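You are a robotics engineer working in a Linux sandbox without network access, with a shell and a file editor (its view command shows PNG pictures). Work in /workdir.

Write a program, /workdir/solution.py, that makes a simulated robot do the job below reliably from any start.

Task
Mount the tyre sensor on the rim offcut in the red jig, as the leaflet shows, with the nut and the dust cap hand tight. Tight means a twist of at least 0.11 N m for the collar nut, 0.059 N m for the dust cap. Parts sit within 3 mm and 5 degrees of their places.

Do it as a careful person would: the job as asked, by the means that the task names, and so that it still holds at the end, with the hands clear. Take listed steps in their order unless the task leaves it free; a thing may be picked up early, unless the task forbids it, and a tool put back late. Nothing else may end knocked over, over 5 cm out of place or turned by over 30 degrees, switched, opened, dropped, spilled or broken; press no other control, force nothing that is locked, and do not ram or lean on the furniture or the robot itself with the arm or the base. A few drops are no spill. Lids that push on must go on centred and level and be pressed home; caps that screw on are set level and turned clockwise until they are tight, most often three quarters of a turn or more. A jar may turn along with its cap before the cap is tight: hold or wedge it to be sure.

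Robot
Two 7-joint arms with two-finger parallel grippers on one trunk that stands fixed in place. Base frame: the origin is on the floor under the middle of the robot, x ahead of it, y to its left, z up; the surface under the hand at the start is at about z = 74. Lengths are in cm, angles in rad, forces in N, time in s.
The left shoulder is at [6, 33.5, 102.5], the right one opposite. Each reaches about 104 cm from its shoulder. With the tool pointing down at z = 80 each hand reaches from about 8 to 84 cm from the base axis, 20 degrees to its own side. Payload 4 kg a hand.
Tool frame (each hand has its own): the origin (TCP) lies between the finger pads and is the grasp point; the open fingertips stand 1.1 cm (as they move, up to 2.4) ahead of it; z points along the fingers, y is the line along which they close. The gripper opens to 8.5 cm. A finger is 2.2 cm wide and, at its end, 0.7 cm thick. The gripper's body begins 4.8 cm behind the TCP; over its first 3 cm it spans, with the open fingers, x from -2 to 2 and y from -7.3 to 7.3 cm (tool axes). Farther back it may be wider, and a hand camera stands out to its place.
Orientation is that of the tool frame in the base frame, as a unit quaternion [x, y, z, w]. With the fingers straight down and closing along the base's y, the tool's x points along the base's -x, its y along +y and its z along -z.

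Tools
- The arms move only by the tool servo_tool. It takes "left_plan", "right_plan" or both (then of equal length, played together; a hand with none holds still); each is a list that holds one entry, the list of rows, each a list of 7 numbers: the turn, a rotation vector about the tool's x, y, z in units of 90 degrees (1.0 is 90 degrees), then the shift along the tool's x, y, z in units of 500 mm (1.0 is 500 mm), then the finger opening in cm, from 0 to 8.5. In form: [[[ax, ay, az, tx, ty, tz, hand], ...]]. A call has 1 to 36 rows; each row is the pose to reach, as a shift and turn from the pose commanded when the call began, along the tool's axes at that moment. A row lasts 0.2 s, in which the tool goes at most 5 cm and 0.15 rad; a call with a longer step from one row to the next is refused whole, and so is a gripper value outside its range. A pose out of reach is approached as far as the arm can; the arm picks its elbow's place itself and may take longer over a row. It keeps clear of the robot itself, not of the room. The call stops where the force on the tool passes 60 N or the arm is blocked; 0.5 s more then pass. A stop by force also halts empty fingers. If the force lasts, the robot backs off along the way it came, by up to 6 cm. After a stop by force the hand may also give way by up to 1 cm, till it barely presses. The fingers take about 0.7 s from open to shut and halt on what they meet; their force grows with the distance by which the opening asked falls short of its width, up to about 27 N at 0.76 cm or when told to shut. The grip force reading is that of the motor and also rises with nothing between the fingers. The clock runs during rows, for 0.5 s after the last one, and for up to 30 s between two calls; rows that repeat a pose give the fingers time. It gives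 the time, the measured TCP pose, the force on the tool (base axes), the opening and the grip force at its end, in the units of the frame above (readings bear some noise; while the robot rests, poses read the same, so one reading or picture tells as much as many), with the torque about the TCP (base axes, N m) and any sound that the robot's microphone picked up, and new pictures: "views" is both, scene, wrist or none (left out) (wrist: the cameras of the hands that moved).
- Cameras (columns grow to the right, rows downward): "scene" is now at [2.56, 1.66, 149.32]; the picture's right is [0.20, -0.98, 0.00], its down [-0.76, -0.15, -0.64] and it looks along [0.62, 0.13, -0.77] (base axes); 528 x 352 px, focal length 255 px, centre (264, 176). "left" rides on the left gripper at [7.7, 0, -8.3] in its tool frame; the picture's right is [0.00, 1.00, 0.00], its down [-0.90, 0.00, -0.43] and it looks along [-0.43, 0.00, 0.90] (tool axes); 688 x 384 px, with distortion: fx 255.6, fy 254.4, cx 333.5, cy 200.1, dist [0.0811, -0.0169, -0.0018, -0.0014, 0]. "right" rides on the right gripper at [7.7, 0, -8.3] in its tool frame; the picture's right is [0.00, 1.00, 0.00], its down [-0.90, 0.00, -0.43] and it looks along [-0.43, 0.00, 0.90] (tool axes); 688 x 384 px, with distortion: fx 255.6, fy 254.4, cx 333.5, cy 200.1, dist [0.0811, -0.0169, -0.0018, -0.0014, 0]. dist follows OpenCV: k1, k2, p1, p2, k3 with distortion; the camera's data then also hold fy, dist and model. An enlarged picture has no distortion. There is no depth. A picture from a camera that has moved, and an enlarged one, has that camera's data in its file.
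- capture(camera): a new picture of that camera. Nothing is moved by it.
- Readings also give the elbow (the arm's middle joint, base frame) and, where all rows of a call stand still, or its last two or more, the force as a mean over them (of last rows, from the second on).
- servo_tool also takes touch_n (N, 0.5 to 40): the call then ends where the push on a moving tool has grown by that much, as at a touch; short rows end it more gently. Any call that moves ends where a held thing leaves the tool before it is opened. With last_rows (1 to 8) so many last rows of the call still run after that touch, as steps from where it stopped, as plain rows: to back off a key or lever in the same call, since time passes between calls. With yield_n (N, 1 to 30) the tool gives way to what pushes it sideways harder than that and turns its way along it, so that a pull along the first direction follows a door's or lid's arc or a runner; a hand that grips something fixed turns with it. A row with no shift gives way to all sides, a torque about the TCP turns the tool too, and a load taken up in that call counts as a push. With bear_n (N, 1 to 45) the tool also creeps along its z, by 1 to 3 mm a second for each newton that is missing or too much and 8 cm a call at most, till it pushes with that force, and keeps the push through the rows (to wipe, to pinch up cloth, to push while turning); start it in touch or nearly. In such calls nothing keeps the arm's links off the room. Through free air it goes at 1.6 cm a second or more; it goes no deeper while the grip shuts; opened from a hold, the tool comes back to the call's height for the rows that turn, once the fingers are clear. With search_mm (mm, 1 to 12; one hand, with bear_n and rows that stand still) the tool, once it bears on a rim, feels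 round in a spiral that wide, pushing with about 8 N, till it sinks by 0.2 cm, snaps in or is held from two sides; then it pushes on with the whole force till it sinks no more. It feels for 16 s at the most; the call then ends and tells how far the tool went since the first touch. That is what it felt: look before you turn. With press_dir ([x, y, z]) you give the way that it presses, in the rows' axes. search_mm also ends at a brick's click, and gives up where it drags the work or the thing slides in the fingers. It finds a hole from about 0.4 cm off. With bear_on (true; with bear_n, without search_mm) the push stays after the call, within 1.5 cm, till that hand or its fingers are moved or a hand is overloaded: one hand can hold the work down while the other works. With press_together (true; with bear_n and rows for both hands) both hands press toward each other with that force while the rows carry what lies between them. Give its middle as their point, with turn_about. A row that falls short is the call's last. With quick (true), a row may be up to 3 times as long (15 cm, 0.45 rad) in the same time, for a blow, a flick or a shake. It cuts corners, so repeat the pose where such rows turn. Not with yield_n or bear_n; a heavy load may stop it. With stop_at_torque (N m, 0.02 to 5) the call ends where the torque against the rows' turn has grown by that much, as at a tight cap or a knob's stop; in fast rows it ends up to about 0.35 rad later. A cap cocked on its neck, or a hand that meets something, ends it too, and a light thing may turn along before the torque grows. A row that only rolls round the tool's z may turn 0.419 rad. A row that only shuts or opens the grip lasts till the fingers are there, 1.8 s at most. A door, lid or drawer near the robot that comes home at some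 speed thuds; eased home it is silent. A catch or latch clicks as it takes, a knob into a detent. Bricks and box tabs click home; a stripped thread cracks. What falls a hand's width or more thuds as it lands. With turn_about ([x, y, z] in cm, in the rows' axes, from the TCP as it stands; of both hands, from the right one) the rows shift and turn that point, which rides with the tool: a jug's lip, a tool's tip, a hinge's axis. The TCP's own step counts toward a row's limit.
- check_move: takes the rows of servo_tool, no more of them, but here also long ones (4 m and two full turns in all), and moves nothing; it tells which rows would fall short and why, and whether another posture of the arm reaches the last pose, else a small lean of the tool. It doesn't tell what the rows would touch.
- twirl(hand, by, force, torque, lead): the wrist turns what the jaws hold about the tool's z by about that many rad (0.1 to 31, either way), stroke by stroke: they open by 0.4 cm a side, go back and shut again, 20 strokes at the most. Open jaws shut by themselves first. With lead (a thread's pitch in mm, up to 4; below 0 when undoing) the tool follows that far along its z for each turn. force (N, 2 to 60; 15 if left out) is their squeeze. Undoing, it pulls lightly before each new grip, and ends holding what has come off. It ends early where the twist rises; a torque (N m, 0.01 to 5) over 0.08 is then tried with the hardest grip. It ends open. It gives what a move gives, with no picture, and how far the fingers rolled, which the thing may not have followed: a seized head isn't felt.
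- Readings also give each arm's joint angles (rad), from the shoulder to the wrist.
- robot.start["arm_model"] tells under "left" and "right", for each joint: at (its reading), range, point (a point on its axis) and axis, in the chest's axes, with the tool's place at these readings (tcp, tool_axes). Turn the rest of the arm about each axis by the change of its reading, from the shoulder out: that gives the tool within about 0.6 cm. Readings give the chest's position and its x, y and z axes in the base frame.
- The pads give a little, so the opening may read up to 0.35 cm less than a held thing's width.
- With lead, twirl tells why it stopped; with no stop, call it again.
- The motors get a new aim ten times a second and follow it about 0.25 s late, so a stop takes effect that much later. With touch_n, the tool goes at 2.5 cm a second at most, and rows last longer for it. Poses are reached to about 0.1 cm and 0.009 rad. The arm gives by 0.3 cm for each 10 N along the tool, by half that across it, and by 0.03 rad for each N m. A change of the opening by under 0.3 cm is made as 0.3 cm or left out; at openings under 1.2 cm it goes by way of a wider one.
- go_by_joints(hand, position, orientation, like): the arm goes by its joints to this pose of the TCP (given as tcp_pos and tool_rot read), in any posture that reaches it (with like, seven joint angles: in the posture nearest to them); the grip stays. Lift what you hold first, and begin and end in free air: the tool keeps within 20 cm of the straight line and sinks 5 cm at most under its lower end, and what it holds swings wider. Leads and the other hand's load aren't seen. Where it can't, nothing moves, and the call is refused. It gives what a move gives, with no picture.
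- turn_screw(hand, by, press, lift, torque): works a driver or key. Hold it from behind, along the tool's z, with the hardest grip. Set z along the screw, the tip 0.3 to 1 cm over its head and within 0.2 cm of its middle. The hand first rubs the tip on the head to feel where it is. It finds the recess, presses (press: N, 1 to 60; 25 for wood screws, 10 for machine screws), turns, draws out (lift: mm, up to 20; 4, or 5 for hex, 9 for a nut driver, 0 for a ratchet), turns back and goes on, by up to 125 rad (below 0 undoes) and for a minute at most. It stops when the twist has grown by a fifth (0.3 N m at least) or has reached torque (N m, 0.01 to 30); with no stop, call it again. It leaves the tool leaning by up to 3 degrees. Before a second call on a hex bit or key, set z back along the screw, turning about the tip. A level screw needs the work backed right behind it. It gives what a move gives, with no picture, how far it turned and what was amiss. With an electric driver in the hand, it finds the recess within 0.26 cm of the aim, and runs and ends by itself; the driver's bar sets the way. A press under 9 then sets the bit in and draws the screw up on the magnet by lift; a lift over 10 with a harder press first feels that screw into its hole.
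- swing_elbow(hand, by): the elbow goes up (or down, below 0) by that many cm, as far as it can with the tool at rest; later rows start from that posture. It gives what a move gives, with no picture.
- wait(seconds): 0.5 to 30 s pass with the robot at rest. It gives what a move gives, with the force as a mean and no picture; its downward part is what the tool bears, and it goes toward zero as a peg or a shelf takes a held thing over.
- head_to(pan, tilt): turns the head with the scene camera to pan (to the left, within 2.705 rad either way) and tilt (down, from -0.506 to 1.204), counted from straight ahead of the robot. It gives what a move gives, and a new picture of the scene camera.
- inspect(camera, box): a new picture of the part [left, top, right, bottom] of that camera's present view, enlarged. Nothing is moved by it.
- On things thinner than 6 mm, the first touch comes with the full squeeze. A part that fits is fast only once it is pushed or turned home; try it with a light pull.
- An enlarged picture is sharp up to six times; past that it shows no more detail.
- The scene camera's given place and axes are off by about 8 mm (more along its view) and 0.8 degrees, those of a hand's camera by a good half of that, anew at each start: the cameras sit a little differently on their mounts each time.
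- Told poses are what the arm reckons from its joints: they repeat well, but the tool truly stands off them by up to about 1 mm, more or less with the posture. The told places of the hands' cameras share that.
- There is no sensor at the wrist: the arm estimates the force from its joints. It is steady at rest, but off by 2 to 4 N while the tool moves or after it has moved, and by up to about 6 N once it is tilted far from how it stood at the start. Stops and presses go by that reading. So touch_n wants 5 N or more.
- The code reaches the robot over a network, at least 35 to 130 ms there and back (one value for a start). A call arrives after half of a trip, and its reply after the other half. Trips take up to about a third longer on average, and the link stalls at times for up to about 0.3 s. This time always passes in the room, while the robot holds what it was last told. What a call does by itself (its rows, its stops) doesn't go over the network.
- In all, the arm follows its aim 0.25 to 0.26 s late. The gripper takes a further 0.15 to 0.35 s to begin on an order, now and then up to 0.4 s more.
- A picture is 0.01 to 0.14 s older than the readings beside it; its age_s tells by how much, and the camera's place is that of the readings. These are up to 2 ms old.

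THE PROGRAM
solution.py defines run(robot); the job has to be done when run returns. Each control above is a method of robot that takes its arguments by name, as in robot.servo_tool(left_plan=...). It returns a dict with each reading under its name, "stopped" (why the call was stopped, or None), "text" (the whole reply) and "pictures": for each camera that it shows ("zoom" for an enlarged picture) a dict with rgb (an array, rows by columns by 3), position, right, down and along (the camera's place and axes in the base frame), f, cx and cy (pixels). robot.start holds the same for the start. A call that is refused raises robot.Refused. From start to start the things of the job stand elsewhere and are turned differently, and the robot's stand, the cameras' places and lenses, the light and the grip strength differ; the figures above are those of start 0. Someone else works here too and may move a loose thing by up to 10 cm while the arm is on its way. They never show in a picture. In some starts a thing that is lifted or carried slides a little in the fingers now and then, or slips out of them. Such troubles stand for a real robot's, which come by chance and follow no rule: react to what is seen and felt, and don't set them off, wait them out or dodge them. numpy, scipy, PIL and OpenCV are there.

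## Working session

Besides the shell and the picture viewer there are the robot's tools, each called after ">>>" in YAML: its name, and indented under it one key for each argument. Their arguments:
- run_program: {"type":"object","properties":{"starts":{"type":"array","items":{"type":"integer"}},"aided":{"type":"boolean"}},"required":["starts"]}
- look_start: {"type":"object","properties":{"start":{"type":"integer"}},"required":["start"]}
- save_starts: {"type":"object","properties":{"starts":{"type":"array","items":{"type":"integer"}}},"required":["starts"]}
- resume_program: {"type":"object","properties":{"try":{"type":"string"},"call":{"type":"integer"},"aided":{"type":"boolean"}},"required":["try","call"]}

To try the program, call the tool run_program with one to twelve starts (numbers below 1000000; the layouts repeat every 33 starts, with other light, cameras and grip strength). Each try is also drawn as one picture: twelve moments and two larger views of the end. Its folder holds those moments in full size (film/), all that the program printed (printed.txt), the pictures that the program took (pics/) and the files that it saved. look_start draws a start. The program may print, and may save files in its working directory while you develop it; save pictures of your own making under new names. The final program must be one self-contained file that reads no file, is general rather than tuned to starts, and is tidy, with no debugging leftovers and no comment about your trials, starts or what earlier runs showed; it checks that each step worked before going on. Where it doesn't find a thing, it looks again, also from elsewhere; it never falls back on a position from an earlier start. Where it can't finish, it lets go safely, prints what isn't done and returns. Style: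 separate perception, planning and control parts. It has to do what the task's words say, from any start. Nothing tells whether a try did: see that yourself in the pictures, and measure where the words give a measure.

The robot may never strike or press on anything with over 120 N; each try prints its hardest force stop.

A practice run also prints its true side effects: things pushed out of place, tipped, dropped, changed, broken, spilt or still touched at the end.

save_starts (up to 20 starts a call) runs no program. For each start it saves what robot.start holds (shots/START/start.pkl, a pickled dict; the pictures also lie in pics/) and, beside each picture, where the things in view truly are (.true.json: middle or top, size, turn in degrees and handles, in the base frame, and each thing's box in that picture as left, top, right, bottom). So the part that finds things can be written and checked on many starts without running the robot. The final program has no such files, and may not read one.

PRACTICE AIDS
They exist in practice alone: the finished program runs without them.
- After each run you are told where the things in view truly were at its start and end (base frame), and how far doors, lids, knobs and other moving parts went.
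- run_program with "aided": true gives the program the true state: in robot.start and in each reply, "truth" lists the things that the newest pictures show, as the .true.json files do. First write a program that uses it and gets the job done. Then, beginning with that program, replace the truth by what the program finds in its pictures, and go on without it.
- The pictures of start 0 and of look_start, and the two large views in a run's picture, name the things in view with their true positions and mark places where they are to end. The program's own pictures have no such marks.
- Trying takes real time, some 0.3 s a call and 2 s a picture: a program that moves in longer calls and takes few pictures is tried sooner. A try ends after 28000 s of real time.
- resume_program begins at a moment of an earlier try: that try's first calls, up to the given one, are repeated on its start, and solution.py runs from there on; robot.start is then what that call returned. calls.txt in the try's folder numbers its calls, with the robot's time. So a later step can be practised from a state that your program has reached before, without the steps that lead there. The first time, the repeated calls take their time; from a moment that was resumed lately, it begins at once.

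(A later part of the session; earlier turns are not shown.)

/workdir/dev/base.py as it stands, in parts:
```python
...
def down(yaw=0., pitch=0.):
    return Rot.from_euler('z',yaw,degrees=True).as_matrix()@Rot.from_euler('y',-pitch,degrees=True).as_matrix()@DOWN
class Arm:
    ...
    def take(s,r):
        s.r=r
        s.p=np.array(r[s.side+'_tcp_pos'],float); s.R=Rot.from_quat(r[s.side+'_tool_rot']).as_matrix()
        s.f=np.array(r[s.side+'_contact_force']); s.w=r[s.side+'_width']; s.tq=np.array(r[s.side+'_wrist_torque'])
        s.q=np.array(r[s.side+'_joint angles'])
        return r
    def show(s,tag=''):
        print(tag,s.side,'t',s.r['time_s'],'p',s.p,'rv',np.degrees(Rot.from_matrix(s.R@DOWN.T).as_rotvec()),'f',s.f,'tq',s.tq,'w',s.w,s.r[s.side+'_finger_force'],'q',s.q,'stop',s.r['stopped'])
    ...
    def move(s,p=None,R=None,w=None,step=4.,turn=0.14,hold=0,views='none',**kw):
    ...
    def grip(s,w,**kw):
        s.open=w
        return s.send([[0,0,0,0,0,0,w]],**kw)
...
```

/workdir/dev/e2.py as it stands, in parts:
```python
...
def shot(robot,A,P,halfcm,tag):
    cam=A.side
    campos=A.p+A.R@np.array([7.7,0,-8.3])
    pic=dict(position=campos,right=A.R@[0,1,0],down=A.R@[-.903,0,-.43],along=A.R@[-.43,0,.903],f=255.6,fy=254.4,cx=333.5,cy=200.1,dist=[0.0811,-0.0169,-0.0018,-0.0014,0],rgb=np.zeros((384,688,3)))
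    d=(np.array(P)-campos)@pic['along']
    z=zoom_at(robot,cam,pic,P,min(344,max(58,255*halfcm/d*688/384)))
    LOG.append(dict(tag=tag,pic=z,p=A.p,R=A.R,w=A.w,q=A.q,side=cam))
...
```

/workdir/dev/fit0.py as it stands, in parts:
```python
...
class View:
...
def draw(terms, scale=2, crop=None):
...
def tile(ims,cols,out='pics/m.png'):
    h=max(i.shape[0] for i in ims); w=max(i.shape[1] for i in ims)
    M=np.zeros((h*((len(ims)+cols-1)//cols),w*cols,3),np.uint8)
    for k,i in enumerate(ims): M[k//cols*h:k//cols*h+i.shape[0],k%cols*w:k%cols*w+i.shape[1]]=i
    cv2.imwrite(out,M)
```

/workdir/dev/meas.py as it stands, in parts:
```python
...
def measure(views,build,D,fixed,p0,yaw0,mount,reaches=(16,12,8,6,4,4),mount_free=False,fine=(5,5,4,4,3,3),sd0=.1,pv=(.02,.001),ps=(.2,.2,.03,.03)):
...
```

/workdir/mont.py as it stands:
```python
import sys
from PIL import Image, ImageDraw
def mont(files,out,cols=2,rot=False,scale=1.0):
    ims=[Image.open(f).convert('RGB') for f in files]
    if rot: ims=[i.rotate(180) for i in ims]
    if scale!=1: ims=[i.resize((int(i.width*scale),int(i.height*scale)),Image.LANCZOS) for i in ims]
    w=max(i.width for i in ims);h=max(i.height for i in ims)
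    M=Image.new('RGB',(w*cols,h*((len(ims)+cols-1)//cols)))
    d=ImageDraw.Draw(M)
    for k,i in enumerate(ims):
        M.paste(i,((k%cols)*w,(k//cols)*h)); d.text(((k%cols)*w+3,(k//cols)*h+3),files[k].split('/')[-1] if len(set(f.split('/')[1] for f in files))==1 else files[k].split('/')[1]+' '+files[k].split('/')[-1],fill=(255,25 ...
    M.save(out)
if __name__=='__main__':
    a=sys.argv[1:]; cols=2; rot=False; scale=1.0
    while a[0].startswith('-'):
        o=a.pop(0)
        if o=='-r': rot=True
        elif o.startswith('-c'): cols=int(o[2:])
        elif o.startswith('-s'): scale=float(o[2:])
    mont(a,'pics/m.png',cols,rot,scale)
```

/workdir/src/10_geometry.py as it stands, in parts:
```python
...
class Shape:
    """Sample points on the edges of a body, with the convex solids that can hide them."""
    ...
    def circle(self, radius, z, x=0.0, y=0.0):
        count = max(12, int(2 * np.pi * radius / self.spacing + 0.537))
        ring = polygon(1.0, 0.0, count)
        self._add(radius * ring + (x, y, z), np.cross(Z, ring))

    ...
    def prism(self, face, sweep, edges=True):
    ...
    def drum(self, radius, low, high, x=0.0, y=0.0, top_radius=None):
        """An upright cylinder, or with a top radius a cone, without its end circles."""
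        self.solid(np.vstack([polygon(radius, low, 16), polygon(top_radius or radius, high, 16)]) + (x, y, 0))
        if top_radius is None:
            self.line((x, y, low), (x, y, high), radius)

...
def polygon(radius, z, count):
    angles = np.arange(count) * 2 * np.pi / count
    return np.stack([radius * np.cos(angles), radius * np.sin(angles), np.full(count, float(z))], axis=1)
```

```bash
cd /workdir; head -32 runs/005_start6/printed.txt | cut -c1-150;  python3 mont.py -r -c2 $(ls runs/005_start6/pics/*zoom.png)
```

```text
 left t 5.5 p [60.01 19.97 89.98] rv [ 0.     0.344 -0.115] f [-1.6 -0.6  0.2] tq [ 0.07 -0.09 -0.11] w 8.52 0.1 q [-0.002  0.757 -0.449  1.297  0.328
wait left t 6.7 p [60.01 20.   90.  ] rv [ 0.115  0.115 -0.115] f [-1.7 -0.2 -0.2] tq [ 0.04 -0.09 -0.05] w 8.52 0.0 q [-0.002  0.754 -0.449  1.3    0
wait left t 7.8 p [60.01 20.01 89.99] rv [ 0.115  0.115 -0.115] f [-1.5 -0.3 -0.1] tq [ 0.05 -0.07 -0.06] w 8.52 0.1 q [-0.002  0.754 -0.449  1.3    0
wait left t 8.9 p [60.01 20.01 89.99] rv [ 0.115  0.115 -0.115] f [-1.6 -0.4 -0.2] tq [ 0.07 -0.08 -0.07] w 8.52 0.0 q [-0.002  0.754 -0.449  1.3    0
[0.03, 0, 0] [ 0.   -0.01  0.  ] 9.8
[0.03, 0, 0] [0.   0.01 0.  ] 10.7
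[0.03, 0, 0] [ 0.12  0.02 -0.01] 11.5
[-0.03, 0, 0] [ 0.   -0.01  0.  ] 12.3
[-0.03, 0, 0] [-0.11 -0.02  0.01] 13.2
[-0.03, 0, 0] [0.   0.01 0.  ] 14.1
[0, 0.05, 0] [ 0.    0.   -0.01] 14.9
[0, 0.05, 0] [-0.01  0.11  0.02] 15.7
[0, -0.05, 0] [ 0.01 -0.01  0.01] 16.7
[0, -0.05, 0] [ 0.02 -0.13 -0.01] 17.6
[0, 0, -0.05] [-0.01  0.02  0.  ] 18.4
[0, 0, -0.05] [ 0.   -0.01 -0.12] 19.3
[0, 0, 0.05] [0.01 0.   0.01] 20.1
[0, 0, 0.05] [0.   0.   0.12] 21.0
[0, 0, -1] [ 0.   -0.02 -1.03] 21.9
[0, 0, -1] [-0.04 -0.05 -1.01] 22.7
[0, 0, 1] [0.01 0.1  1.05] 23.5
   fine  0 [0.005 0.062 0.015] [ 0.243  0.243 -0.336]
   fine  1 [0.005 0.012 0.055] [0.243 0.081 0.15 ]
   fine  2 [-0.005 -0.028 -0.055] [-0.243  0.081  0.15 ]
   fine  3 [-0.015  0.002  0.055] [-0.243 -0.406  0.15 ]
down left t 34.8 p [59.83 29.04 78.83] rv [-0.127  0.127 90.   ] f [-0.2 -0.3  0.8] tq [0.04 0.17 0.03] w 3.48 0.0 q [ 0.04   0.826 -0.052  1.492  0.0
   fine  0 [0.025 0.002 0.063] [0.162 0.    0.15 ]
   fine  1 [-0.025  0.002 -0.097] [-0.324 -0.     0.15 ]
   fine  2 [ 0.025 -0.008  0.063] [ 0.243  0.081 -0.336]
   fine  3 [ 0.025 -0.018  0.063] [0.243 0.081 0.15 ]
grip left t 40.6 p [59.86 29.04 78.94] rv [ 0.255 -0.255 90.   ] f [-0.2  0.5 -0.4] tq [-0.13  0.11 -0.01] w 1.47 37.6 q [ 0.047  0.824 -0.045  1.489 
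ight_joint angles: [-1.567, 0.14, -1.614, 1.848, 0.145, 1.302, 3.056]
```

View /workdir/pics/m.png

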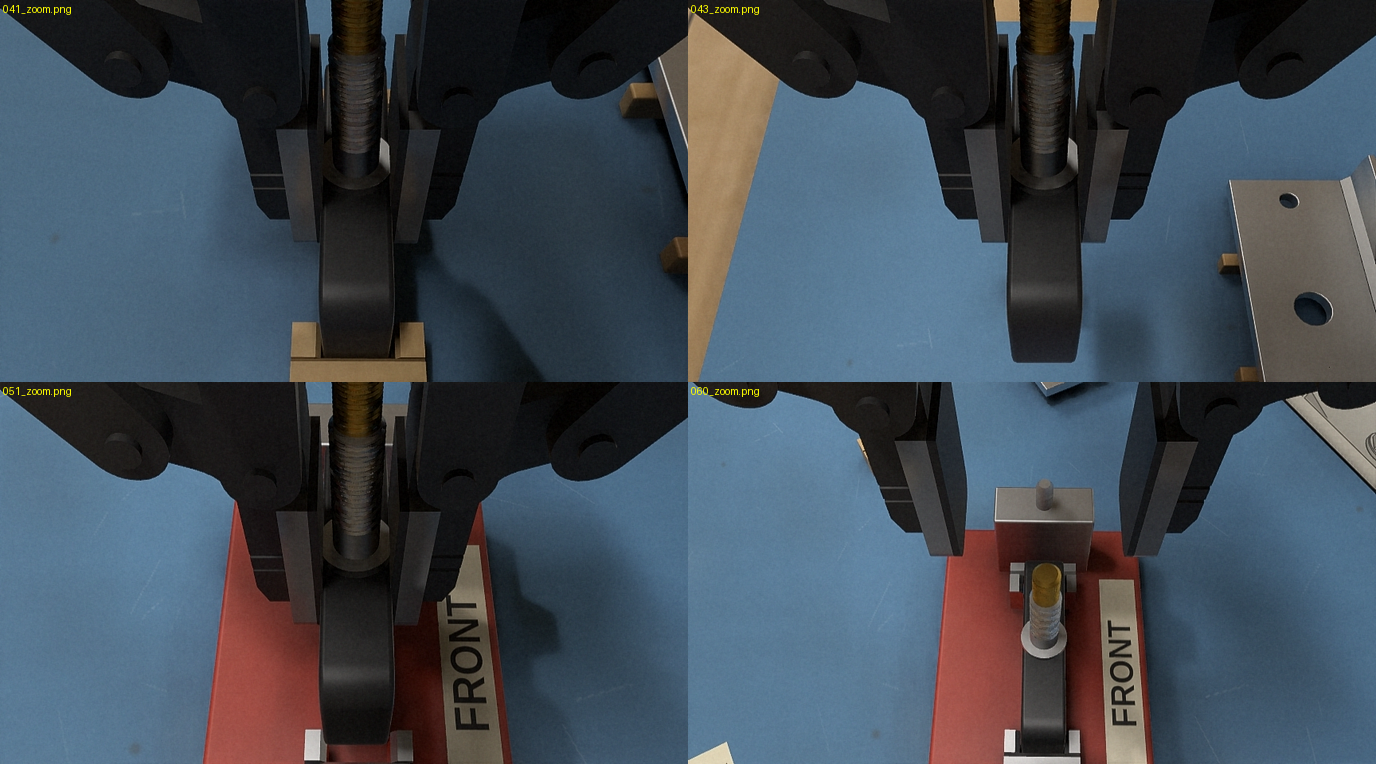

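>>> save_starts:
  starts: [12,13,14,15,16,17,18,19,20,21]

```text
shots/12: start.pkl, pics/000_scene.true.json, pics/000_right.true.json, pics/000_left.true.json
shots/13: start.pkl, pics/000_scene.true.json, pics/000_right.true.json, pics/000_left.true.json
shots/14: start.pkl, pics/000_scene.true.json, pics/000_right.true.json, pics/000_left.true.json
shots/15: start.pkl, pics/000_scene.true.json, pics/000_right.true.json, pics/000_left.true.json
shots/16: start.pkl, pics/000_scene.true.json, pics/000_right.true.json, pics/000_left.true.json
shots/17: start.pkl, pics/000_scene.true.json, pics/000_right.true.json, pics/000_left.true.json
shots/18: start.pkl, pics/000_scene.true.json, pics/000_right.true.json, pics/000_left.true.json
shots/19: start.pkl, pics/000_scene.true.json, pics/000_right.true.json, pics/000_left.true.json
shots/20: start.pkl, pics/000_scene.true.json, pics/000_right.true.json, pics/000_left.true.json
shots/21: start.pkl, pics/000_scene.true.json, pics/000_right.true.json, pics/000_left.true.json
```

```bash
cd /workdir; cat > summ.py <<'EOF'
import json,glob,pickle,sys,os
import numpy as np
ss=sorted(int(x) for x in os.listdir('shots'))
for s in ss:
    th={}
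    for f in glob.glob(f'shots/{s}/pics/*.true.json'):
        for t in json.load(open(f))['things']: th[t['name']]=t
    o=f'{s:3d}'
    for k in ('blue parts board','valve jig','upright tyre sensor','wheel rim offcut','sealing grommet','collar nut','dust cap'):
        if k not in th: o+=' | -'; continue
        c=th[k]['centre']; d=np.hypot(c[0]-6,c[1]-33.5)
        o+=f" | {k.split()[-1][:4]} {c[0]:.0f},{c[1]:.0f}"+(f" {th[k]['yaw']:.0f}" if k in('valve jig','upright tyre sensor','blue parts board') else '')+(f" ({d:.0f})" if k in('valve jig','sealing grommet','collar nut','dust cap') else '')+('T' if th[k]['tilt'] else '')
    print(o)
EOF
python3 summ.py
```

```text
  0 | boar 63,9 -90 | jig 72,15 95 (69) | sens 60,29 -90 | offc 71,31 | grom 68,-7 (74) | nut 71,-14 (80) | cap 49,-4 (57)
  1 | boar 63,4 -90 | jig 66,7 -18 (66) | sens 60,24 -90 | offc 71,26 | grom 68,-12 (77) | nut 59,-10 (69) | cap 51,-12 (64)
  2 | boar 63,9 -90 | jig 64,15 -124 (61) | sens 60,29 -90 | offc 71,31 | grom 68,-7 (74) | nut 63,-14 (74) | cap 56,3 (59)
  3 | boar 68,14 -90 | jig 65,4 -99 (66) | sens 65,34 -90 | offc 76,36 | grom 73,-2 (76) | nut 70,-9 (77) | cap 54,-3 (61)
  4 | boar 63,9 -90 | jig 67,15 -99 (64) | sens 60,29 -90 | offc 71,31 | grom 68,-7 (74) | nut 72,-14 (81) | cap 50,1 (55)
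  5 | boar 68,14 -90 | jig 69,10 -56 (67) | sens 65,34 -90 | offc 76,36 | grom 73,-2 (76) | nut 68,-9 (75) | cap 53,-1 (58)
  6 | boar 63,9 -90 | jig 60,12 61 (59) | sens 60,29 -90 | offc 71,31 | grom 68,-7 (74) | nut 60,-4 (65) | cap 48,-7 (59)
  7 | boar 63,9 -90 | jig 70,13 108 (67) | sens 60,29 -90 | offc 71,31 | grom 68,-7 (74) | nut 63,-14 (74) | cap 58,18 (54)
  8 | boar 63,9 -90 | jig 67,10 -133 (66) | sens 60,29 -90 | offc 71,31 | grom 68,-7 (74) | nut 69,-13 (78) | cap 54,25 (49)
  9 | boar 63,9 -90 | jig 62,13 -119 (59) | sens 60,29 -90 | offc 71,31 | grom 68,-7 (74) | nut 63,-14 (74) | cap 54,2 (57)
 10 | boar 63,4 -90 | jig 70,5 152 (70) | sens 60,24 -90 | offc 71,26 | grom 68,-12 (77) | nut 59,-15 (72) | cap 47,-15 (64)
 11 | boar 63,9 -90 | jig 66,11 57 (64) | sens 60,29 -90 | offc 71,31 | grom 68,-7 (74) | nut 59,-12 (70) | cap 55,23 (50)
 12 | boar 68,-1 -90 | jig 70,-1 -113 (73) | sens 65,19 -90 | offc 76,21 | grom 73,-17 (84) | nut 66,-23 (82) | cap 63,9 (62)
 13 | boar 63,9 -90 | jig 72,4 121 (72) | sens 60,29 -90 | offc 71,31 | grom 68,-7 (74) | nut 63,-14 (74) | cap 52,17 (49)
 14 | boar 63,9 -90 | jig 70,11 105 (68) | sens 60,29 -90 | offc 71,31 | grom 68,-7 (74) | nut 63,-14 (74) | cap 50,2 (54)
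 15 | boar 63,9 -90 | jig 60,13 -77 (58) | sens 60,29 -90 | offc 71,31 | grom 68,-7 (74) | nut 63,-14 (74) | cap 50,20 (46)
 16 | boar 68,14 -90 | jig 69,12 96 (66) | sens 65,34 -90 | offc 76,36 | grom 73,-2 (76) | nut 68,-9 (75) | cap 53,4 (55)
 17 | boar 63,9 -90 | jig 60,12 87 (58) | sens 60,29 -90 | offc 71,31 | grom 68,-7 (74) | nut 63,-14 (74) | cap 53,14 (51)
 18 | boar 68,9 -90 | jig 69,2 176 (70) | sens 65,29 -90 | offc 76,31 | grom 73,-7 (78) | nut 68,-14 (78) | cap 62,-15 (74)
 19 | boar 63,-1 -90 | jig 61,-6 85 (68) | sens 60,19 -90 | offc 71,21 | grom 68,-17 (80) | nut 73,-23 (88) | cap 50,-4 (58)
 20 | boar 63,9 -90 | jig 70,11 -85 (68) | sens 60,29 -90 | offc 71,31 | grom 68,-7 (74) | nut 74,-15 (83) | cap 57,24 (52)
 21 | boar 63,-1 -90 | jig 66,5 49 (67) | sens 60,19 -90 | offc 71,21 | grom 68,-17 (80) | nut 63,-24 (81) | cap 54,-3 (60)
```

```bash
cd /workdir; tail -3 runs/005_start6/calls.txt; cat > dev/e4.py <<'EOF'
def tip(w): return 1.1+np.sqrt(5.75**2-(3.7-(8.5-w)/2)**2)-4.4
def fine(L,p,R,n=2):
    for k in range(n):
        if np.abs(np.array(p)-L.p).max()<0.05: break
        L.move(p,R,hold=1)
def hand(robot,s): return robot.inspect(camera=s,box=[250,205,420,300])
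def snd(r): return [l for l in r['text'].split('\n') if not l.startswith(('left_','right_','chest','head','time'))]
def run(robot):
    L=Arm(robot,'left'); Rr=Arm(robot,'right'); L.open=3.5
    L.move([50,28,95],down(30))
    G=np.array([68.0,-7.0,75.87]); R=down(-20)
    Rr.move([55,-15,95],R,w=3.0); Rr.move(G+[0,0,8],R); g=0.38+tip(1.2)
    Rr.move(G+[0,0,g+1],R,step=2); Rr.move(G+[0,0,g],R,step=.5,hold=2); fine(Rr,G+[0,0,g],R); Rr.show('down')
    hand(robot,'right')
    for w in (1.5,1.15,0.8):
        Rr.grip(w); Rr.show('grip%.2f'%w)
    hand(robot,'right')
    Rr.move(G+[0,0,g+3],R,step=1); Rr.show('up')
    hand(robot,'right')
    Q=np.array([52.,0,75.07]); Rr.move(Q+[0,0,g+3],R); Rr.move(Q+[0,0,g+.5],R,step=1); Rr.move(Q+[0,0,g-.3],R,step=.1,touch_n=5); Rr.show('set')
    Rr.grip(3.); Rr.move(Q+[0,0,8],R,step=2); Rr.move([45,-22,100],R)
    R=down(0); L.move(Q+[0,0,20],R)
    LOG=[]
    c=Q+[0,0,.4]
    for yaw,pitch,h in ((0,0,5),(0,30,11),(60,0,5),(120,-20,5)):
        R=down(yaw,pitch); L.move(c-R[:,2]*h,R,hold=2); shot(robot,L,c,1.6,'grommet')
    L.move(Q+[0,0,12],down(0))
    for c in (np.array([59.5,-4.1,76]),):
      for yaw,pitch,h in ((0,0,6),(-20,30,12),(60,0,6),(120,-20,6),(0,0,12)):
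        R=down(yaw,pitch); L.move(c-R[:,2]*h,R,hold=2); shot(robot,L,c,1.8,'nut')
    L.move(None,None,views='wrist')
    pickle.dump(LOG_,open('views.pkl','wb'))
EOF
sed -n '1,8p' dev/e2.py | sed 's/LOG/LOG_/g' > dev/shot.py; cat dev/base.py dev/shot.py dev/e4.py > solution.py
```

```text
48 56.8 s servo_tool
49 58.4 s servo_tool
50 58.6 s inspect
```

>>> resume_program:
  try: "005_start6"
  call: 49

```text
start 6: the program ran to its end; ended at 118 s after 39 calls; force stops 0; side effects: none; picture: runs/007_start6/film.png
truly, at the start (base frame, cm): valve jig middle [60.5, 11.6, 78.3], turned 61.0 degrees; upright tyre sensor middle [60.0, 29.0, 78.7], turned -90.0 degrees; sealing grommet middle [68.0, -7.0, 76.3], turned -90.0 degrees; wheel rim offcut middle [70.9, 31.0, 76.9], turned -90.0 degrees; collar nut middle [59.5, -4.1, 76.0], turned 151.0 degrees; dust cap middle [48.0, -7.4, 75.9], turned 63.0 degrees; blue parts board middle [63.0, 9.0, 75.1], turned -90.0 degrees
truly, at the end (base frame, cm): valve jig middle [60.5, 11.6, 78.3], turned 61.0 degrees; upright tyre sensor middle [60.5, 11.6, 80.5], turned -119.0 degrees; sealing grommet middle [52.0, 0.0, 75.5], turned -90.0 degrees; wheel rim offcut middle [70.9, 31.0, 76.9], turned -90.0 degrees; collar nut middle [59.5, -4.1, 76.0], turned 151.0 degrees; dust cap middle [48.0, -7.4, 75.9], turned 63.0 degrees; blue parts board middle [63.0, 9.0, 75.1], turned -90.0 degrees; valve mount leaflet middle [89.8, 9.0, 87.3], turned -90.0 degrees
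down right t 69.1 p [67.99 -6.98 78.68] rv [ -0.23    0.115 -20.149] f [-0.6  0.4  1.3] tq [-0.04 -0.1   0.02] w 3.03 0.0 q [ 0.182  1.215 -0.709  0.796  0.688  1.306  2.105] stop None
grip1.50 right t 70.5 p [68.   -6.98 78.69] rv [ -0.115   0.    -20.149] f [-0.7  0.4  1.3] tq [-0.03 -0.11  0.01] w 1.53 0.1 q [ 0.182  1.215 -0.709  0.796  0.688  1.306  2.105] stop None
grip1.15 right t 71.9 p [67.99 -6.98 78.68] rv [ -0.115   0.    -20.149] f [-0.8  0.3  1. ] tq [ 0.   -0.14 -0.02] w 1.29 3.7 q [ 0.182  1.215 -0.709  0.796  0.688  1.306  2.105] stop None
grip0.80 right t 73.2 p [67.99 -6.98 78.68] rv [ -0.115   0.    -20.149] f [-0.8  0.3  1. ] tq [ 0.   -0.14 -0.01] w 1.29 19.3 q [ 0.182  1.215 -0.709  0.796  0.688  1.306  2.105] stop None
up right t 75.5 p [67.98 -7.03 81.59] rv [ -0.23    0.115 -20.149] f [-0.2  1.   0.6] tq [-0.07 -0.1  -0.12] w 1.29 18.9 q [ 0.185  1.182 -0.716  0.771  0.672  1.358  2.119] stop None
set right t 81.2 p [51.98  0.03 77.86] rv [  0.      0.    -20.036] f [-0.4  0.9  1.7] tq [ 0.07 -0.09 -0.05] w 1.29 19.0 q [ 0.262  1.018 -0.714  1.367  0.712  1.019  1.679] stop stopped in row 8 (right hand): the force on the tool changed by as much as was asked; the commanded pose now lies on the row's line, as far along as the tool got
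```

```bash
cd /workdir; rm pics/m.png; cat > dev/meas2.py <<'EOF'
exec(open('/workdir/dev/meas.py').read().split("if __name__")[0])
import glob
def nut(g):
    s=Shape(0.1)
    s.drum(g.r,0,g.z1); s.circle(g.r,0); s.circle(g.r,g.z1)
    s.prism(polygon(g.hx,g.z2,6),(0,0,g.h-g.z2)); s.circle(g.r3,g.h); s.circle(g.r2,g.z2)
    return s
V=pickle.load(open('runs/007_start6/views.pkl','rb')); m=np.load('dev/x6b.npy')[:6]
vs=lambda t:[View(v['pic']) for v in V if v['tag']==t]
x,l1=measure(vs('grommet'),grommet,dict(r=.92,z1=.3,h=.75,r2=.64,r3=.48),(),(51.95,0.1,75.1),0,m,(32,24,16,8,6,4),sd0=.03)
x,l2=measure(vs('nut'),nut,dict(r=.92,z1=.2,z2=.3,r2=.82,h=1.9,hx=.75,r3=.48),(),(59.38,-4.0,75.1),np.radians(151),m,(24,16,8,6,4),sd0=.03,ps=(.2,.2,.02,.3))
Zs=sorted(glob.glob('runs/007_start6/pics/*zoom.png'))
tile([cv2.imread(f)[::-1,::-1][:,84:604] for f in Zs[:3]]+[draw([t],1.3,(520,384)) for t in (l1[0],l1[1],l1[3],l2[0],l2[1],l2[3])],3)
EOF
python3 dev/meas2.py
```

```text
[0.662 0.737 0.623 0.757]
[ 0.158  0.046 -0.032  0.008  0.    -0.005 51.866  0.079 75.087  0.   ] [0.886 0.905 0.901 0.918]
{'r': 0.948, 'z1': 0.233, 'h': 0.693, 'r2': 0.659, 'r3': 0.482}
[0.412 0.461 0.396 0.507 0.491]
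[ 0.158  0.046 -0.032  0.008  0.    -0.005 59.38  -3.986 75.083  2.738] [0.541 0.484 0.565 0.488 0.487]
{'r': 0.944, 'z1': 0.167, 'z2': 0.258, 'r2': 0.746, 'h': 1.866, 'hx': 0.73, 'r3': 0.489}
```

View /workdir/pics/m.png

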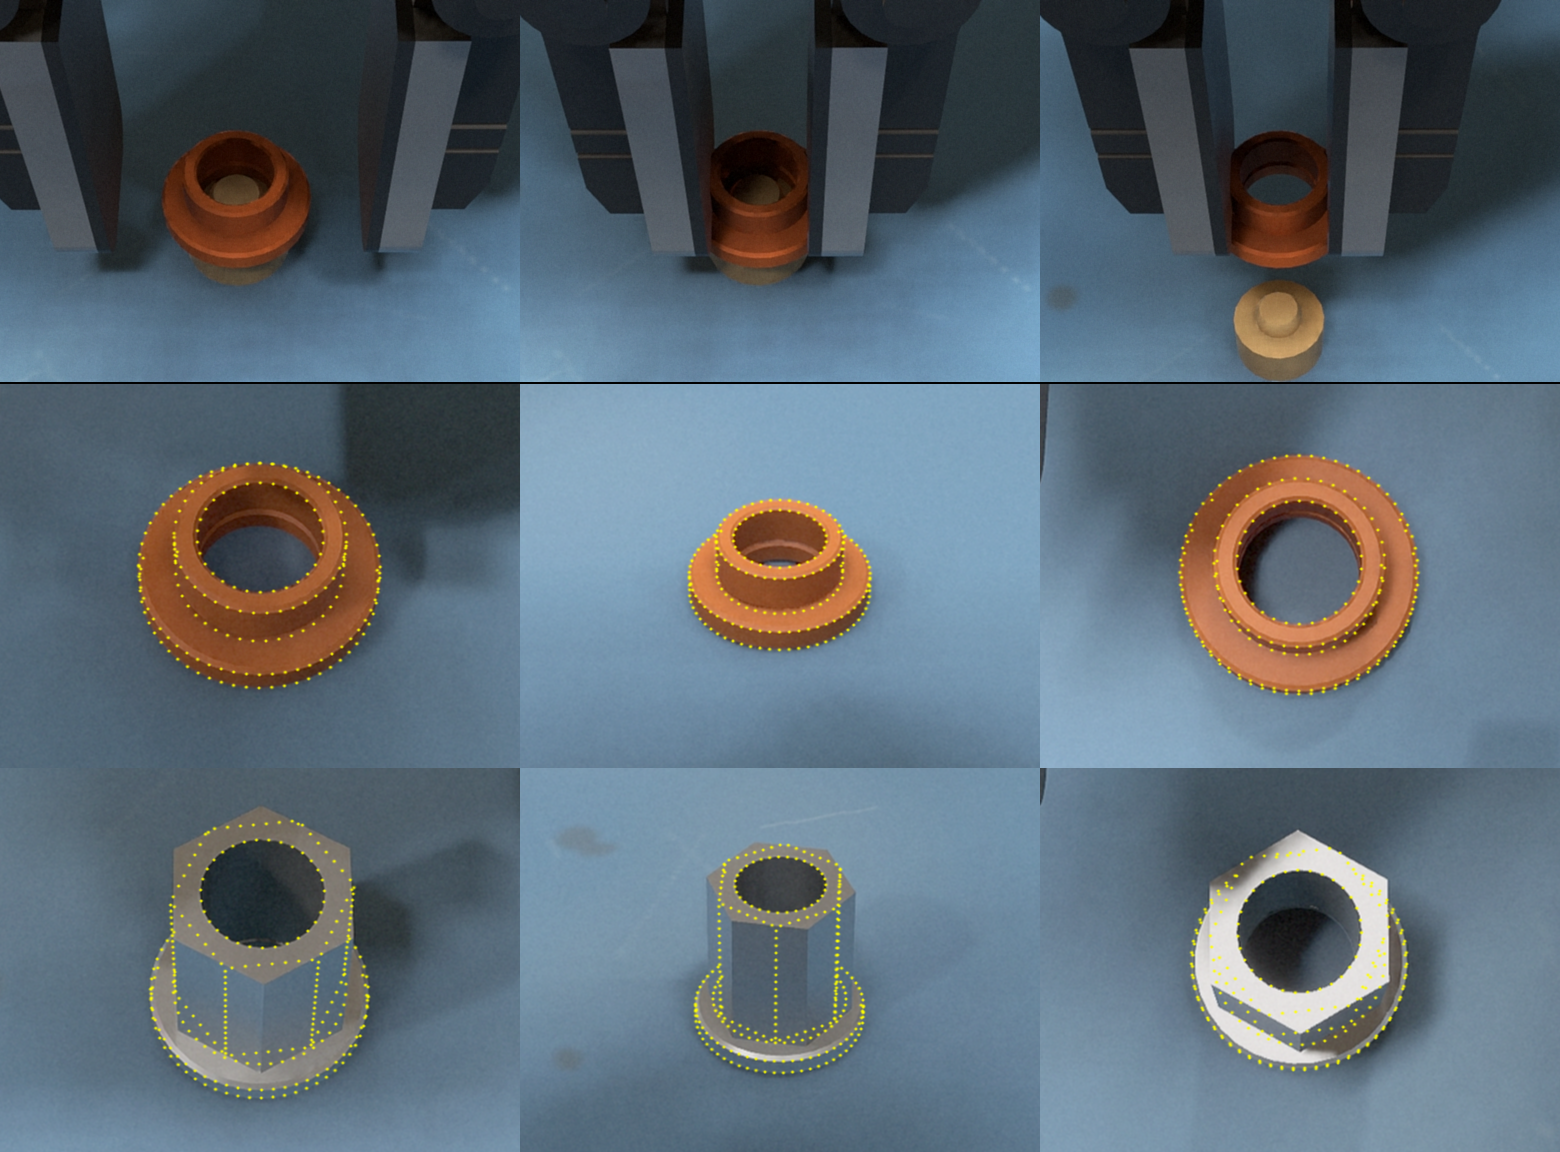

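```bash
cd /workdir; sed -i 's/np.radians(151),m/np.radians(181),m/; s/r2=.82,h=1.9,hx=.75/r2=.85,h=1.88,hx=.81/' dev/meas2.py; python3 dev/meas2.py | tail -3; tail -2 runs/007_start6/calls.txt; sed -n '1,7p' dev/e4.py > dev/util.py; cat > dev/e5.py <<'EOF'
def run(robot):
    L=Arm(robot,'left'); L.open=3.0
    G=np.array([51.866,0.079,75.07]); R=down(20)
    L.move(G+[0,0,12],R); g=0.36+tip(1.3)
    L.move(G+[0,0,g+1],R,step=2); L.move(G+[0,0,g],R,step=.5,hold=2); fine(L,G+[0,0,g],R); L.show('down')
    L.grip(0); L.show('grip'); off=L.p-G
    L.move(G+[0,0,14],R,step=2); hand(robot,'left')
    S=np.array([60.38,11.69,76.85]); R=down(61)
    L.move(S+[0,0,g+9],R); L.move(S+[0,0,g+7.5],R,step=1); fine(L,S+[0,0,g+7.5],R); L.show('over'); hand(robot,'left')
    for z in (6.6,5.6,4.6,3.6,3.1,2.8):
        r=L.move(S+[0,0,g+z],R,step=.3,touch_n=10); L.show('z%.1f'%z); print(snd(r))
    hand(robot,'left')
    L.grip(3); L.move(S+[0,0,g+9],R,step=2); robot.inspect(camera='left',box=[250,140,420,235])
    # rim
    M=np.array([70.38,31.055,75.87]); R=down(90.15); ey=np.array([1.,0,0])
    L.move([65,20,92],R,w=7.5); g=-0.25+tip(5.6)
    C=M+0.4*ey
    L.move(C+[0,0,10],R); L.move(C+[0,0,g+1],R,step=2);  L.move(C+[0,0,g],R,step=.5,hold=2); fine(L,C+[0,0,g],R); L.show('rim down')
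    L.grip(0); L.show('rim grip'); robot.inspect(camera='left',box=[134,160,534,384])
    L.move(C+[0,0,15],R,step=2); L.show('rim up'); robot.inspect(camera='left',box=[134,160,534,384])
    a=1.061; R=down(np.degrees(a)+180); ey=np.array([-np.sin(a),np.cos(a),0]); C=np.array([60.38,11.69,75.05])+0.4*ey
    L.move([65,20,92],down(160)); L.move(C+[0,0,14],R); L.move(C+[0,0,g+9.4],R,step=1); fine(L,C+[0,0,g+9.4],R); L.show('rim over');  robot.inspect(camera='left',box=[134,160,534,384])
    for z in (8.4,7.2,6.6,6.0,5.5,5.1):
        r=L.move(C+[0,0,g+z],R,step=.3,touch_n=10); L.show('z%.1f'%z); print(snd(r))
    robot.inspect(camera='left',box=[134,160,534,384])
    L.grip(7.5); L.move(C+[0,0,13],R,step=2); robot.inspect(camera='left',box=[184,120,484,288])
EOF
cat dev/base.py dev/util.py dev/e5.py > solution.py
```

```text
[0.707 0.716 0.791 0.692 0.784]
[ 0.158  0.046 -0.032  0.008  0.    -0.005 59.377 -3.984 75.086  3.16 ] [0.901 0.951 0.946 0.814 0.791]
{'r': 0.945, 'z1': 0.169, 'z2': 0.223, 'r2': 0.908, 'h': 1.863, 'hx': 0.814, 'r3': 0.489}
87 117.0 s inspect
88 117.8 s servo_tool
```

>>> resume_program:
  try: "007_start6"
  call: 88

```text
start 6: the program ran to its end; ended at 171 s after 43 calls; force stops 0; side effects: none; picture: runs/008_start6/film.png
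truly, at the start (base frame, cm): valve jig middle [60.5, 11.6, 78.3], turned 61.0 degrees; upright tyre sensor middle [60.0, 29.0, 78.7], turned -90.0 degrees; sealing grommet middle [68.0, -7.0, 76.3], turned -90.0 degrees; wheel rim offcut middle [70.9, 31.0, 76.9], turned -90.0 degrees; collar nut middle [59.5, -4.1, 76.0], turned 151.0 degrees; dust cap middle [48.0, -7.4, 75.9], turned 63.0 degrees; blue parts board middle [63.0, 9.0, 75.1], turned -90.0 degrees
truly, at the end (base frame, cm): valve jig middle [60.5, 11.6, 78.3], turned 61.0 degrees; upright tyre sensor middle [60.5, 11.6, 80.5], turned -119.0 degrees; sealing grommet middle [62.3, 11.5, 77.6], turned 175.0 degrees; wheel rim offcut middle [60.1, 11.9, 81.4], turned 60.0 degrees; collar nut middle [59.5, -4.1, 76.0], turned 151.0 degrees; dust cap middle [48.0, -7.4, 75.9], turned 63.0 degrees; blue parts board middle [63.0, 9.0, 75.1], turned -90.0 degrees; valve mount leaflet middle [89.8, 9.0, 87.3], turned -90.0 degrees
llow a turn about the tool's z of: [1.92, -5.411]", "stopped in row 4 (left hand): the force on the tool changed by as much as was asked; the commanded pose now lies on the row's line, as far along as the tool got"]
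rim down left t 146.2 p [70.79 31.05 77.59] rv [ 0.     0.    90.324] f [-1.7 -0.3  0.2] tq [-0.08 -0.11  0.09] w 7.56 0.1 q [ 0.033  1.065  0.014  0.977 -0.012  1.098  1.541] stop None
rim grip left t 148.1 p [70.78 31.05 77.61] rv [ 0.     0.    90.324] f [-1.7 -0.2  0.4] tq [-0.08 -0.09  0.08] w 5.61 37.6 q [ 0.033  1.065  0.014  0.977 -0.012  1.1    1.541] stop None
rim up left t 150.3 p [70.74 31.01 90.79] rv [ 0.127  0.    90.486] f [-0.9 -0.5 -1. ] tq [0.03 0.01 0.02] w 5.61 37.0 q [ 0.03   0.935  0.002  0.817 -0.002  1.391  1.534] stop None
rim over left t 159.4 p [60.07 11.91 86.16] rv [  -0.      -0.    -119.075] f [-1.2  1.3  0.2] tq [-0.34  0.   -0.02] w 5.61 37.2 q [ 0.665  0.85   0.588  1.271 -0.473  1.159 -1.11 ] stop None
z8.4 left t 161.1 p [60.08 11.89 85.25] rv [  -0.      -0.    -119.075] f [-1.5  0.  -0.1] tq [-0.12 -0.08 -0.05] w 5.61 37.9 q [ 0.663  0.86   0.583  1.281 -0.478  1.138 -1.105] stop None
["left joints allow a turn about the tool's z of: [5.061, -2.269]"]
z7.2 left t 162.8 p [60.01 11.85 83.92] rv [  -0.138    0.138 -119.075] f [-0.5 -0.8 -0.6] tq [-0.05 -0.11  0.05] w 5.61 37.6 q [ 0.661  0.876  0.576  1.295 -0.487  1.11  -1.1  ] stop None
["left joints allow a turn about the tool's z of: [5.061, -2.269]"]
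z6.6 left t 163.8 p [60.03 11.87 83.4 ] rv [  -0.      -0.    -119.586] f [-0.2 -0.7  1.1] tq [-0.04  0.07  0.05] w 5.61 37.8 q [ 0.66   0.881  0.571  1.3   -0.487  1.096 -1.089] stop None
["left joints allow a turn about the tool's z of: [5.061, -2.269]"]
z6.0 left t 165.1 p [60.04 11.87 82.85] rv [  -0.      -0.138 -119.075] f [-0.2 -0.2  0.7] tq [-0.19  0.07  0.08] w 5.61 37.7 q [ 0.66   0.888  0.569  1.307 -0.494  1.084 -1.094] stop None
["left joints allow a turn about the tool's z of: [5.061, -2.269]"]
z5.5 left t 166.1 p [60.06 11.93 82.24] rv [   0.138   -0.276 -118.976] f [1.3 0.  1.7] tq [-0.35  0.11  0.15] w 5.61 37.3 q [ 0.658  0.895  0.565  1.314 -0.497  1.068 -1.091] stop None
["left joints allow a turn about the tool's z of: [5.061, -2.269]"]
z5.1 left t 167.2 p [60.05 11.86 82.12] rv [  -0.138    0.277 -119.33 ] f [2.7 0.1 5.5] tq [-0.22  0.24  0.12] w 5.61 37.6 q [ 0.658  0.901  0.564  1.306 -0.494  1.077 -1.091] stop None
["left joints allow a turn about the tool's z of: [5.061, -2.269]"]
```

```bash
cd /workdir; head -18 runs/008_start6/printed.txt | cut -c1-130;  python3 mont.py -r -c3 -s0.75 $(ls runs/008_start6/pics/*zoom.png | tail -9)
```

```text
down left t 122.3 p [51.84  0.05 77.87] rv [ 0.    0.   19.81] f [-0.8 -0.2 -0.2] tq [ 0.02 -0.04  0.16] w 3.03 0.0 q [ 0.489  0.9
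grip left t 123.8 p [51.85  0.02 77.94] rv [-0.115  0.    19.81 ] f [-0.7 -0.5  1.3] tq [ 0.02 -0.03  0.06] w 0.6 36.5 q [ 0.489  
over left t 128.8 p [60.36 11.71 87.14] rv [ 0.24   0.    61.181] f [-1.6  0.1  1.5] tq [-0.08 -0.17  0.12] w 0.6 36.8 q [ 0.321  
z6.6 left t 130.2 p [60.61 11.66 86.91] rv [-0.841 -0.481 60.668] f [-2.8  0.5 10.4] tq [-0.17 -0.15  0.08] w 0.6 36.5 q [ 0.316  
["left joints allow a turn about the tool's z of: [1.92, -5.411]"]
z5.6 left t 131.7 p [60.6  11.71 86.93] rv [-0.12  -0.24  61.181] f [-1.   0.5  3.3] tq [-0.15 -0.06 -0.05] w 0.6 36.7 q [ 0.319  
["left joints allow a turn about the tool's z of: [1.92, -5.411]", "stopped in row 4 (left hand): the force on the tool changed by
z4.6 left t 133.2 p [60.58 11.7  86.93] rv [-0.481 -0.12  61.181] f [-2.  -0.4  2.4] tq [-0.05 -0.18 -0.07] w 0.6 36.4 q [ 0.314  
["left joints allow a turn about the tool's z of: [1.92, -5.411]", "stopped in row 4 (left hand): the force on the tool changed by
z3.6 left t 134.7 p [60.58 11.71 86.92] rv [ 0.12   0.12  61.181] f [-1.1 -0.3  2.4] tq [ 0.07  0.03 -0.11] w 0.6 36.0 q [ 0.316  
["left joints allow a turn about the tool's z of: [1.92, -5.411]", "stopped in row 4 (left hand): the force on the tool changed by
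z3.1 left t 136.2 p [60.6  11.7  86.92] rv [ 0.12   0.12  61.181] f [-1.6 -0.9  1.5] tq [ 0.14 -0.04 -0.06] w 0.6 37.0 q [ 0.314  
["left joints allow a turn about the tool's z of: [1.92, -5.411]", "stopped in row 4 (left hand): the force on the tool changed by
z2.8 left t 137.7 p [60.59 11.71 86.92] rv [-0.12  0.   60.67] f [-1.6 -0.9  2.2] tq [ 0.12 -0.04 -0.11] w 0.6 36.6 q [ 0.311  0.8
["left joints allow a turn about the tool's z of: [1.92, -5.411]", "stopped in row 4 (left hand): the force on the tool changed by
rim down left t 146.2 p [70.79 31.05 77.59] rv [ 0.     0.    90.324] f [-1.7 -0.3  0.2] tq [-0.08 -0.11  0.09] w 7.56 0.1 q [ 0.0
rim grip left t 148.1 p [70.78 31.05 77.61] rv [ 0.     0.    90.324] f [-1.7 -0.2  0.4] tq [-0.08 -0.09  0.08] w 5.61 37.6 q [ 0.
rim up left t 150.3 p [70.74 31.01 90.79] rv [ 0.127  0.    90.486] f [-0.9 -0.5 -1. ] tq [0.03 0.01 0.02] w 5.61 37.0 q [ 0.03   
```

View /workdir/pics/m.png

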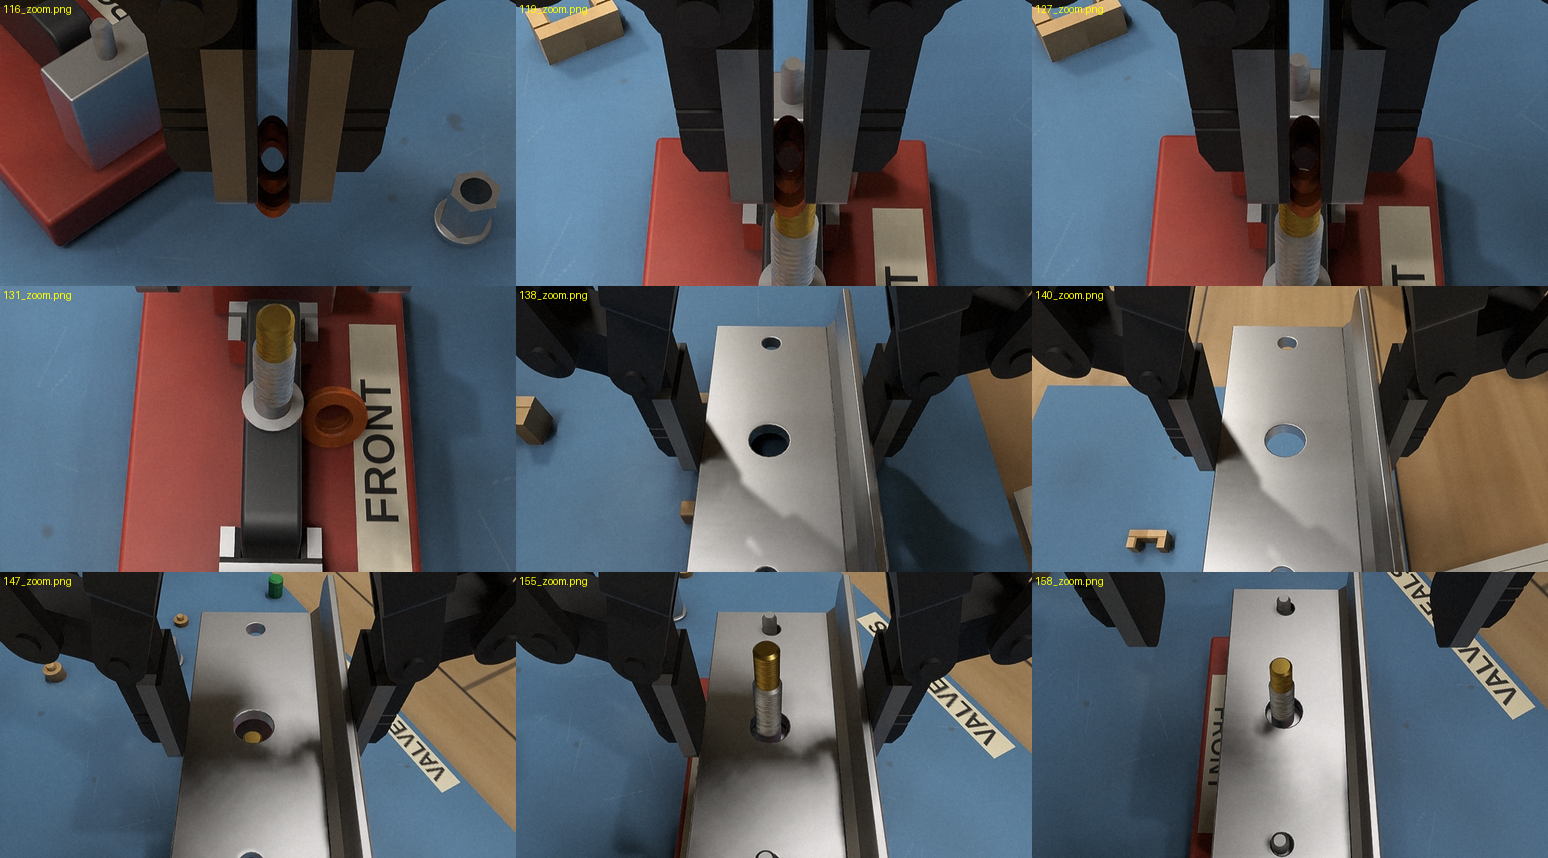

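```bash
cd /workdir; cat > dev/e6.py <<'EOF'
def run(robot):
    L=Arm(robot,'left'); L.open=3.0
    G=np.array([51.866,0.079,75.07]); R=down(20)
    L.move(G+[0,0,12],R); g=0.36+tip(1.3)
    L.move(G+[0,0,g+1],R,step=2); L.move(G+[0,0,g],R,step=.5,hold=2); fine(L,G+[0,0,g],R); L.show('down')
    for w in (1.25,1.2,1.1,1.0,.9,.8,.7):
        L.grip(2.0); L.grip(w); print(w,L.w,L.r['left_finger_force'],L.r['time_s']); L.take(robot.wait(seconds=1)); print('   ',L.w,L.r['left_finger_force'])
    L.grip(2.0); L.grip(1.15); L.show('grip')
    L.move(G+[0,0,14],R,step=2); hand(robot,'left')
    S=np.array([60.38,11.69,76.85]); R=down(61)
    L.move(S+[0,0,g+9],R); L.move(S+[0,0,g+7.5],R,step=1); fine(L,S+[0,0,g+7.5],R); L.show('over'); hand(robot,'left')
    for z in (6.6,5.6,4.6,3.6,3.1,2.8):
        r=L.move(S+[0,0,g+z],R,step=.3,touch_n=10); L.show('z%.1f'%z); print(snd(r)[1:])
    hand(robot,'left')
    L.grip(3); L.move(S+[0,0,g+9],R,step=2); robot.inspect(camera='left',box=[250,140,420,235])
    # rim
    M=np.array([70.38,31.055,75.87]); R=down(90.15); ey=np.array([1.,0,0])
    L.move([65,20,92],R,w=7.5); g=-0.25+tip(5.6)
    C=M+0.4*ey
    L.move(C+[0,0,10],R); L.move(C+[0,0,g+1],R,step=2);  L.move(C+[0,0,g],R,step=.5,hold=2); fine(L,C+[0,0,g],R); L.show('rim down')
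    L.grip(0); L.show('rim grip')
    L.move(C+[0,0,15],R,step=2)
    a=1.061; R=down(np.degrees(a)+180); ey=np.array([-np.sin(a),np.cos(a),0]); C=np.array([60.38,11.69,75.05])+0.4*ey
    L.move([65,20,92],down(160)); L.move(C+[0,0,14],R); L.move(C+[0,0,g+9.4],R,step=1); fine(L,C+[0,0,g+9.4],R); L.show('rim over')
    for z in (8.4,7.2,6.6,6.0,5.5,5.1,4.9):
        r=L.move(C+[0,0,g+z],R,step=.3,touch_n=10); L.show('z%.1f'%z); print(snd(r)[1:])
    L.grip(7.5); L.move(C+[0,0,13],R,step=2); robot.inspect(camera='left',box=[184,120,484,288])
    # nut
    N=np.array([59.377,-3.984,75.07]); R=down(121); g=0.7+tip(1.4)
    L.move(N+[0,0,14],R,w=3); L.move(N+[0,0,g+1],R,step=2); L.move(N+[0,0,g],R,step=.5,hold=2); fine(L,N+[0,0,g],R); L.show('nut down')
    L.grip(0); L.show('grip'); L.move(N+[0,0,15],R,step=2); hand(robot,'left')
    R=down(151)
    L.move(S+[0,0,g+10],R); L.move(S+[0,0,g+7.5],R,step=1); fine(L,S+[0,0,g+7.5],R); L.show('over'); hand(robot,'left')
    for z in (6.6,6.1,5.6,5.1,4.6,4.1,3.6):
        r=L.move(S+[0,0,g+z],R,step=.2,touch_n=6); L.show('z%.1f'%z); print(snd(r)[1:])
        if r['stopped'] or L.f[2]>5: break
    hand(robot,'left')
EOF
cat dev/base.py dev/util.py dev/e6.py > solution.py
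```

```text
(no output)
```

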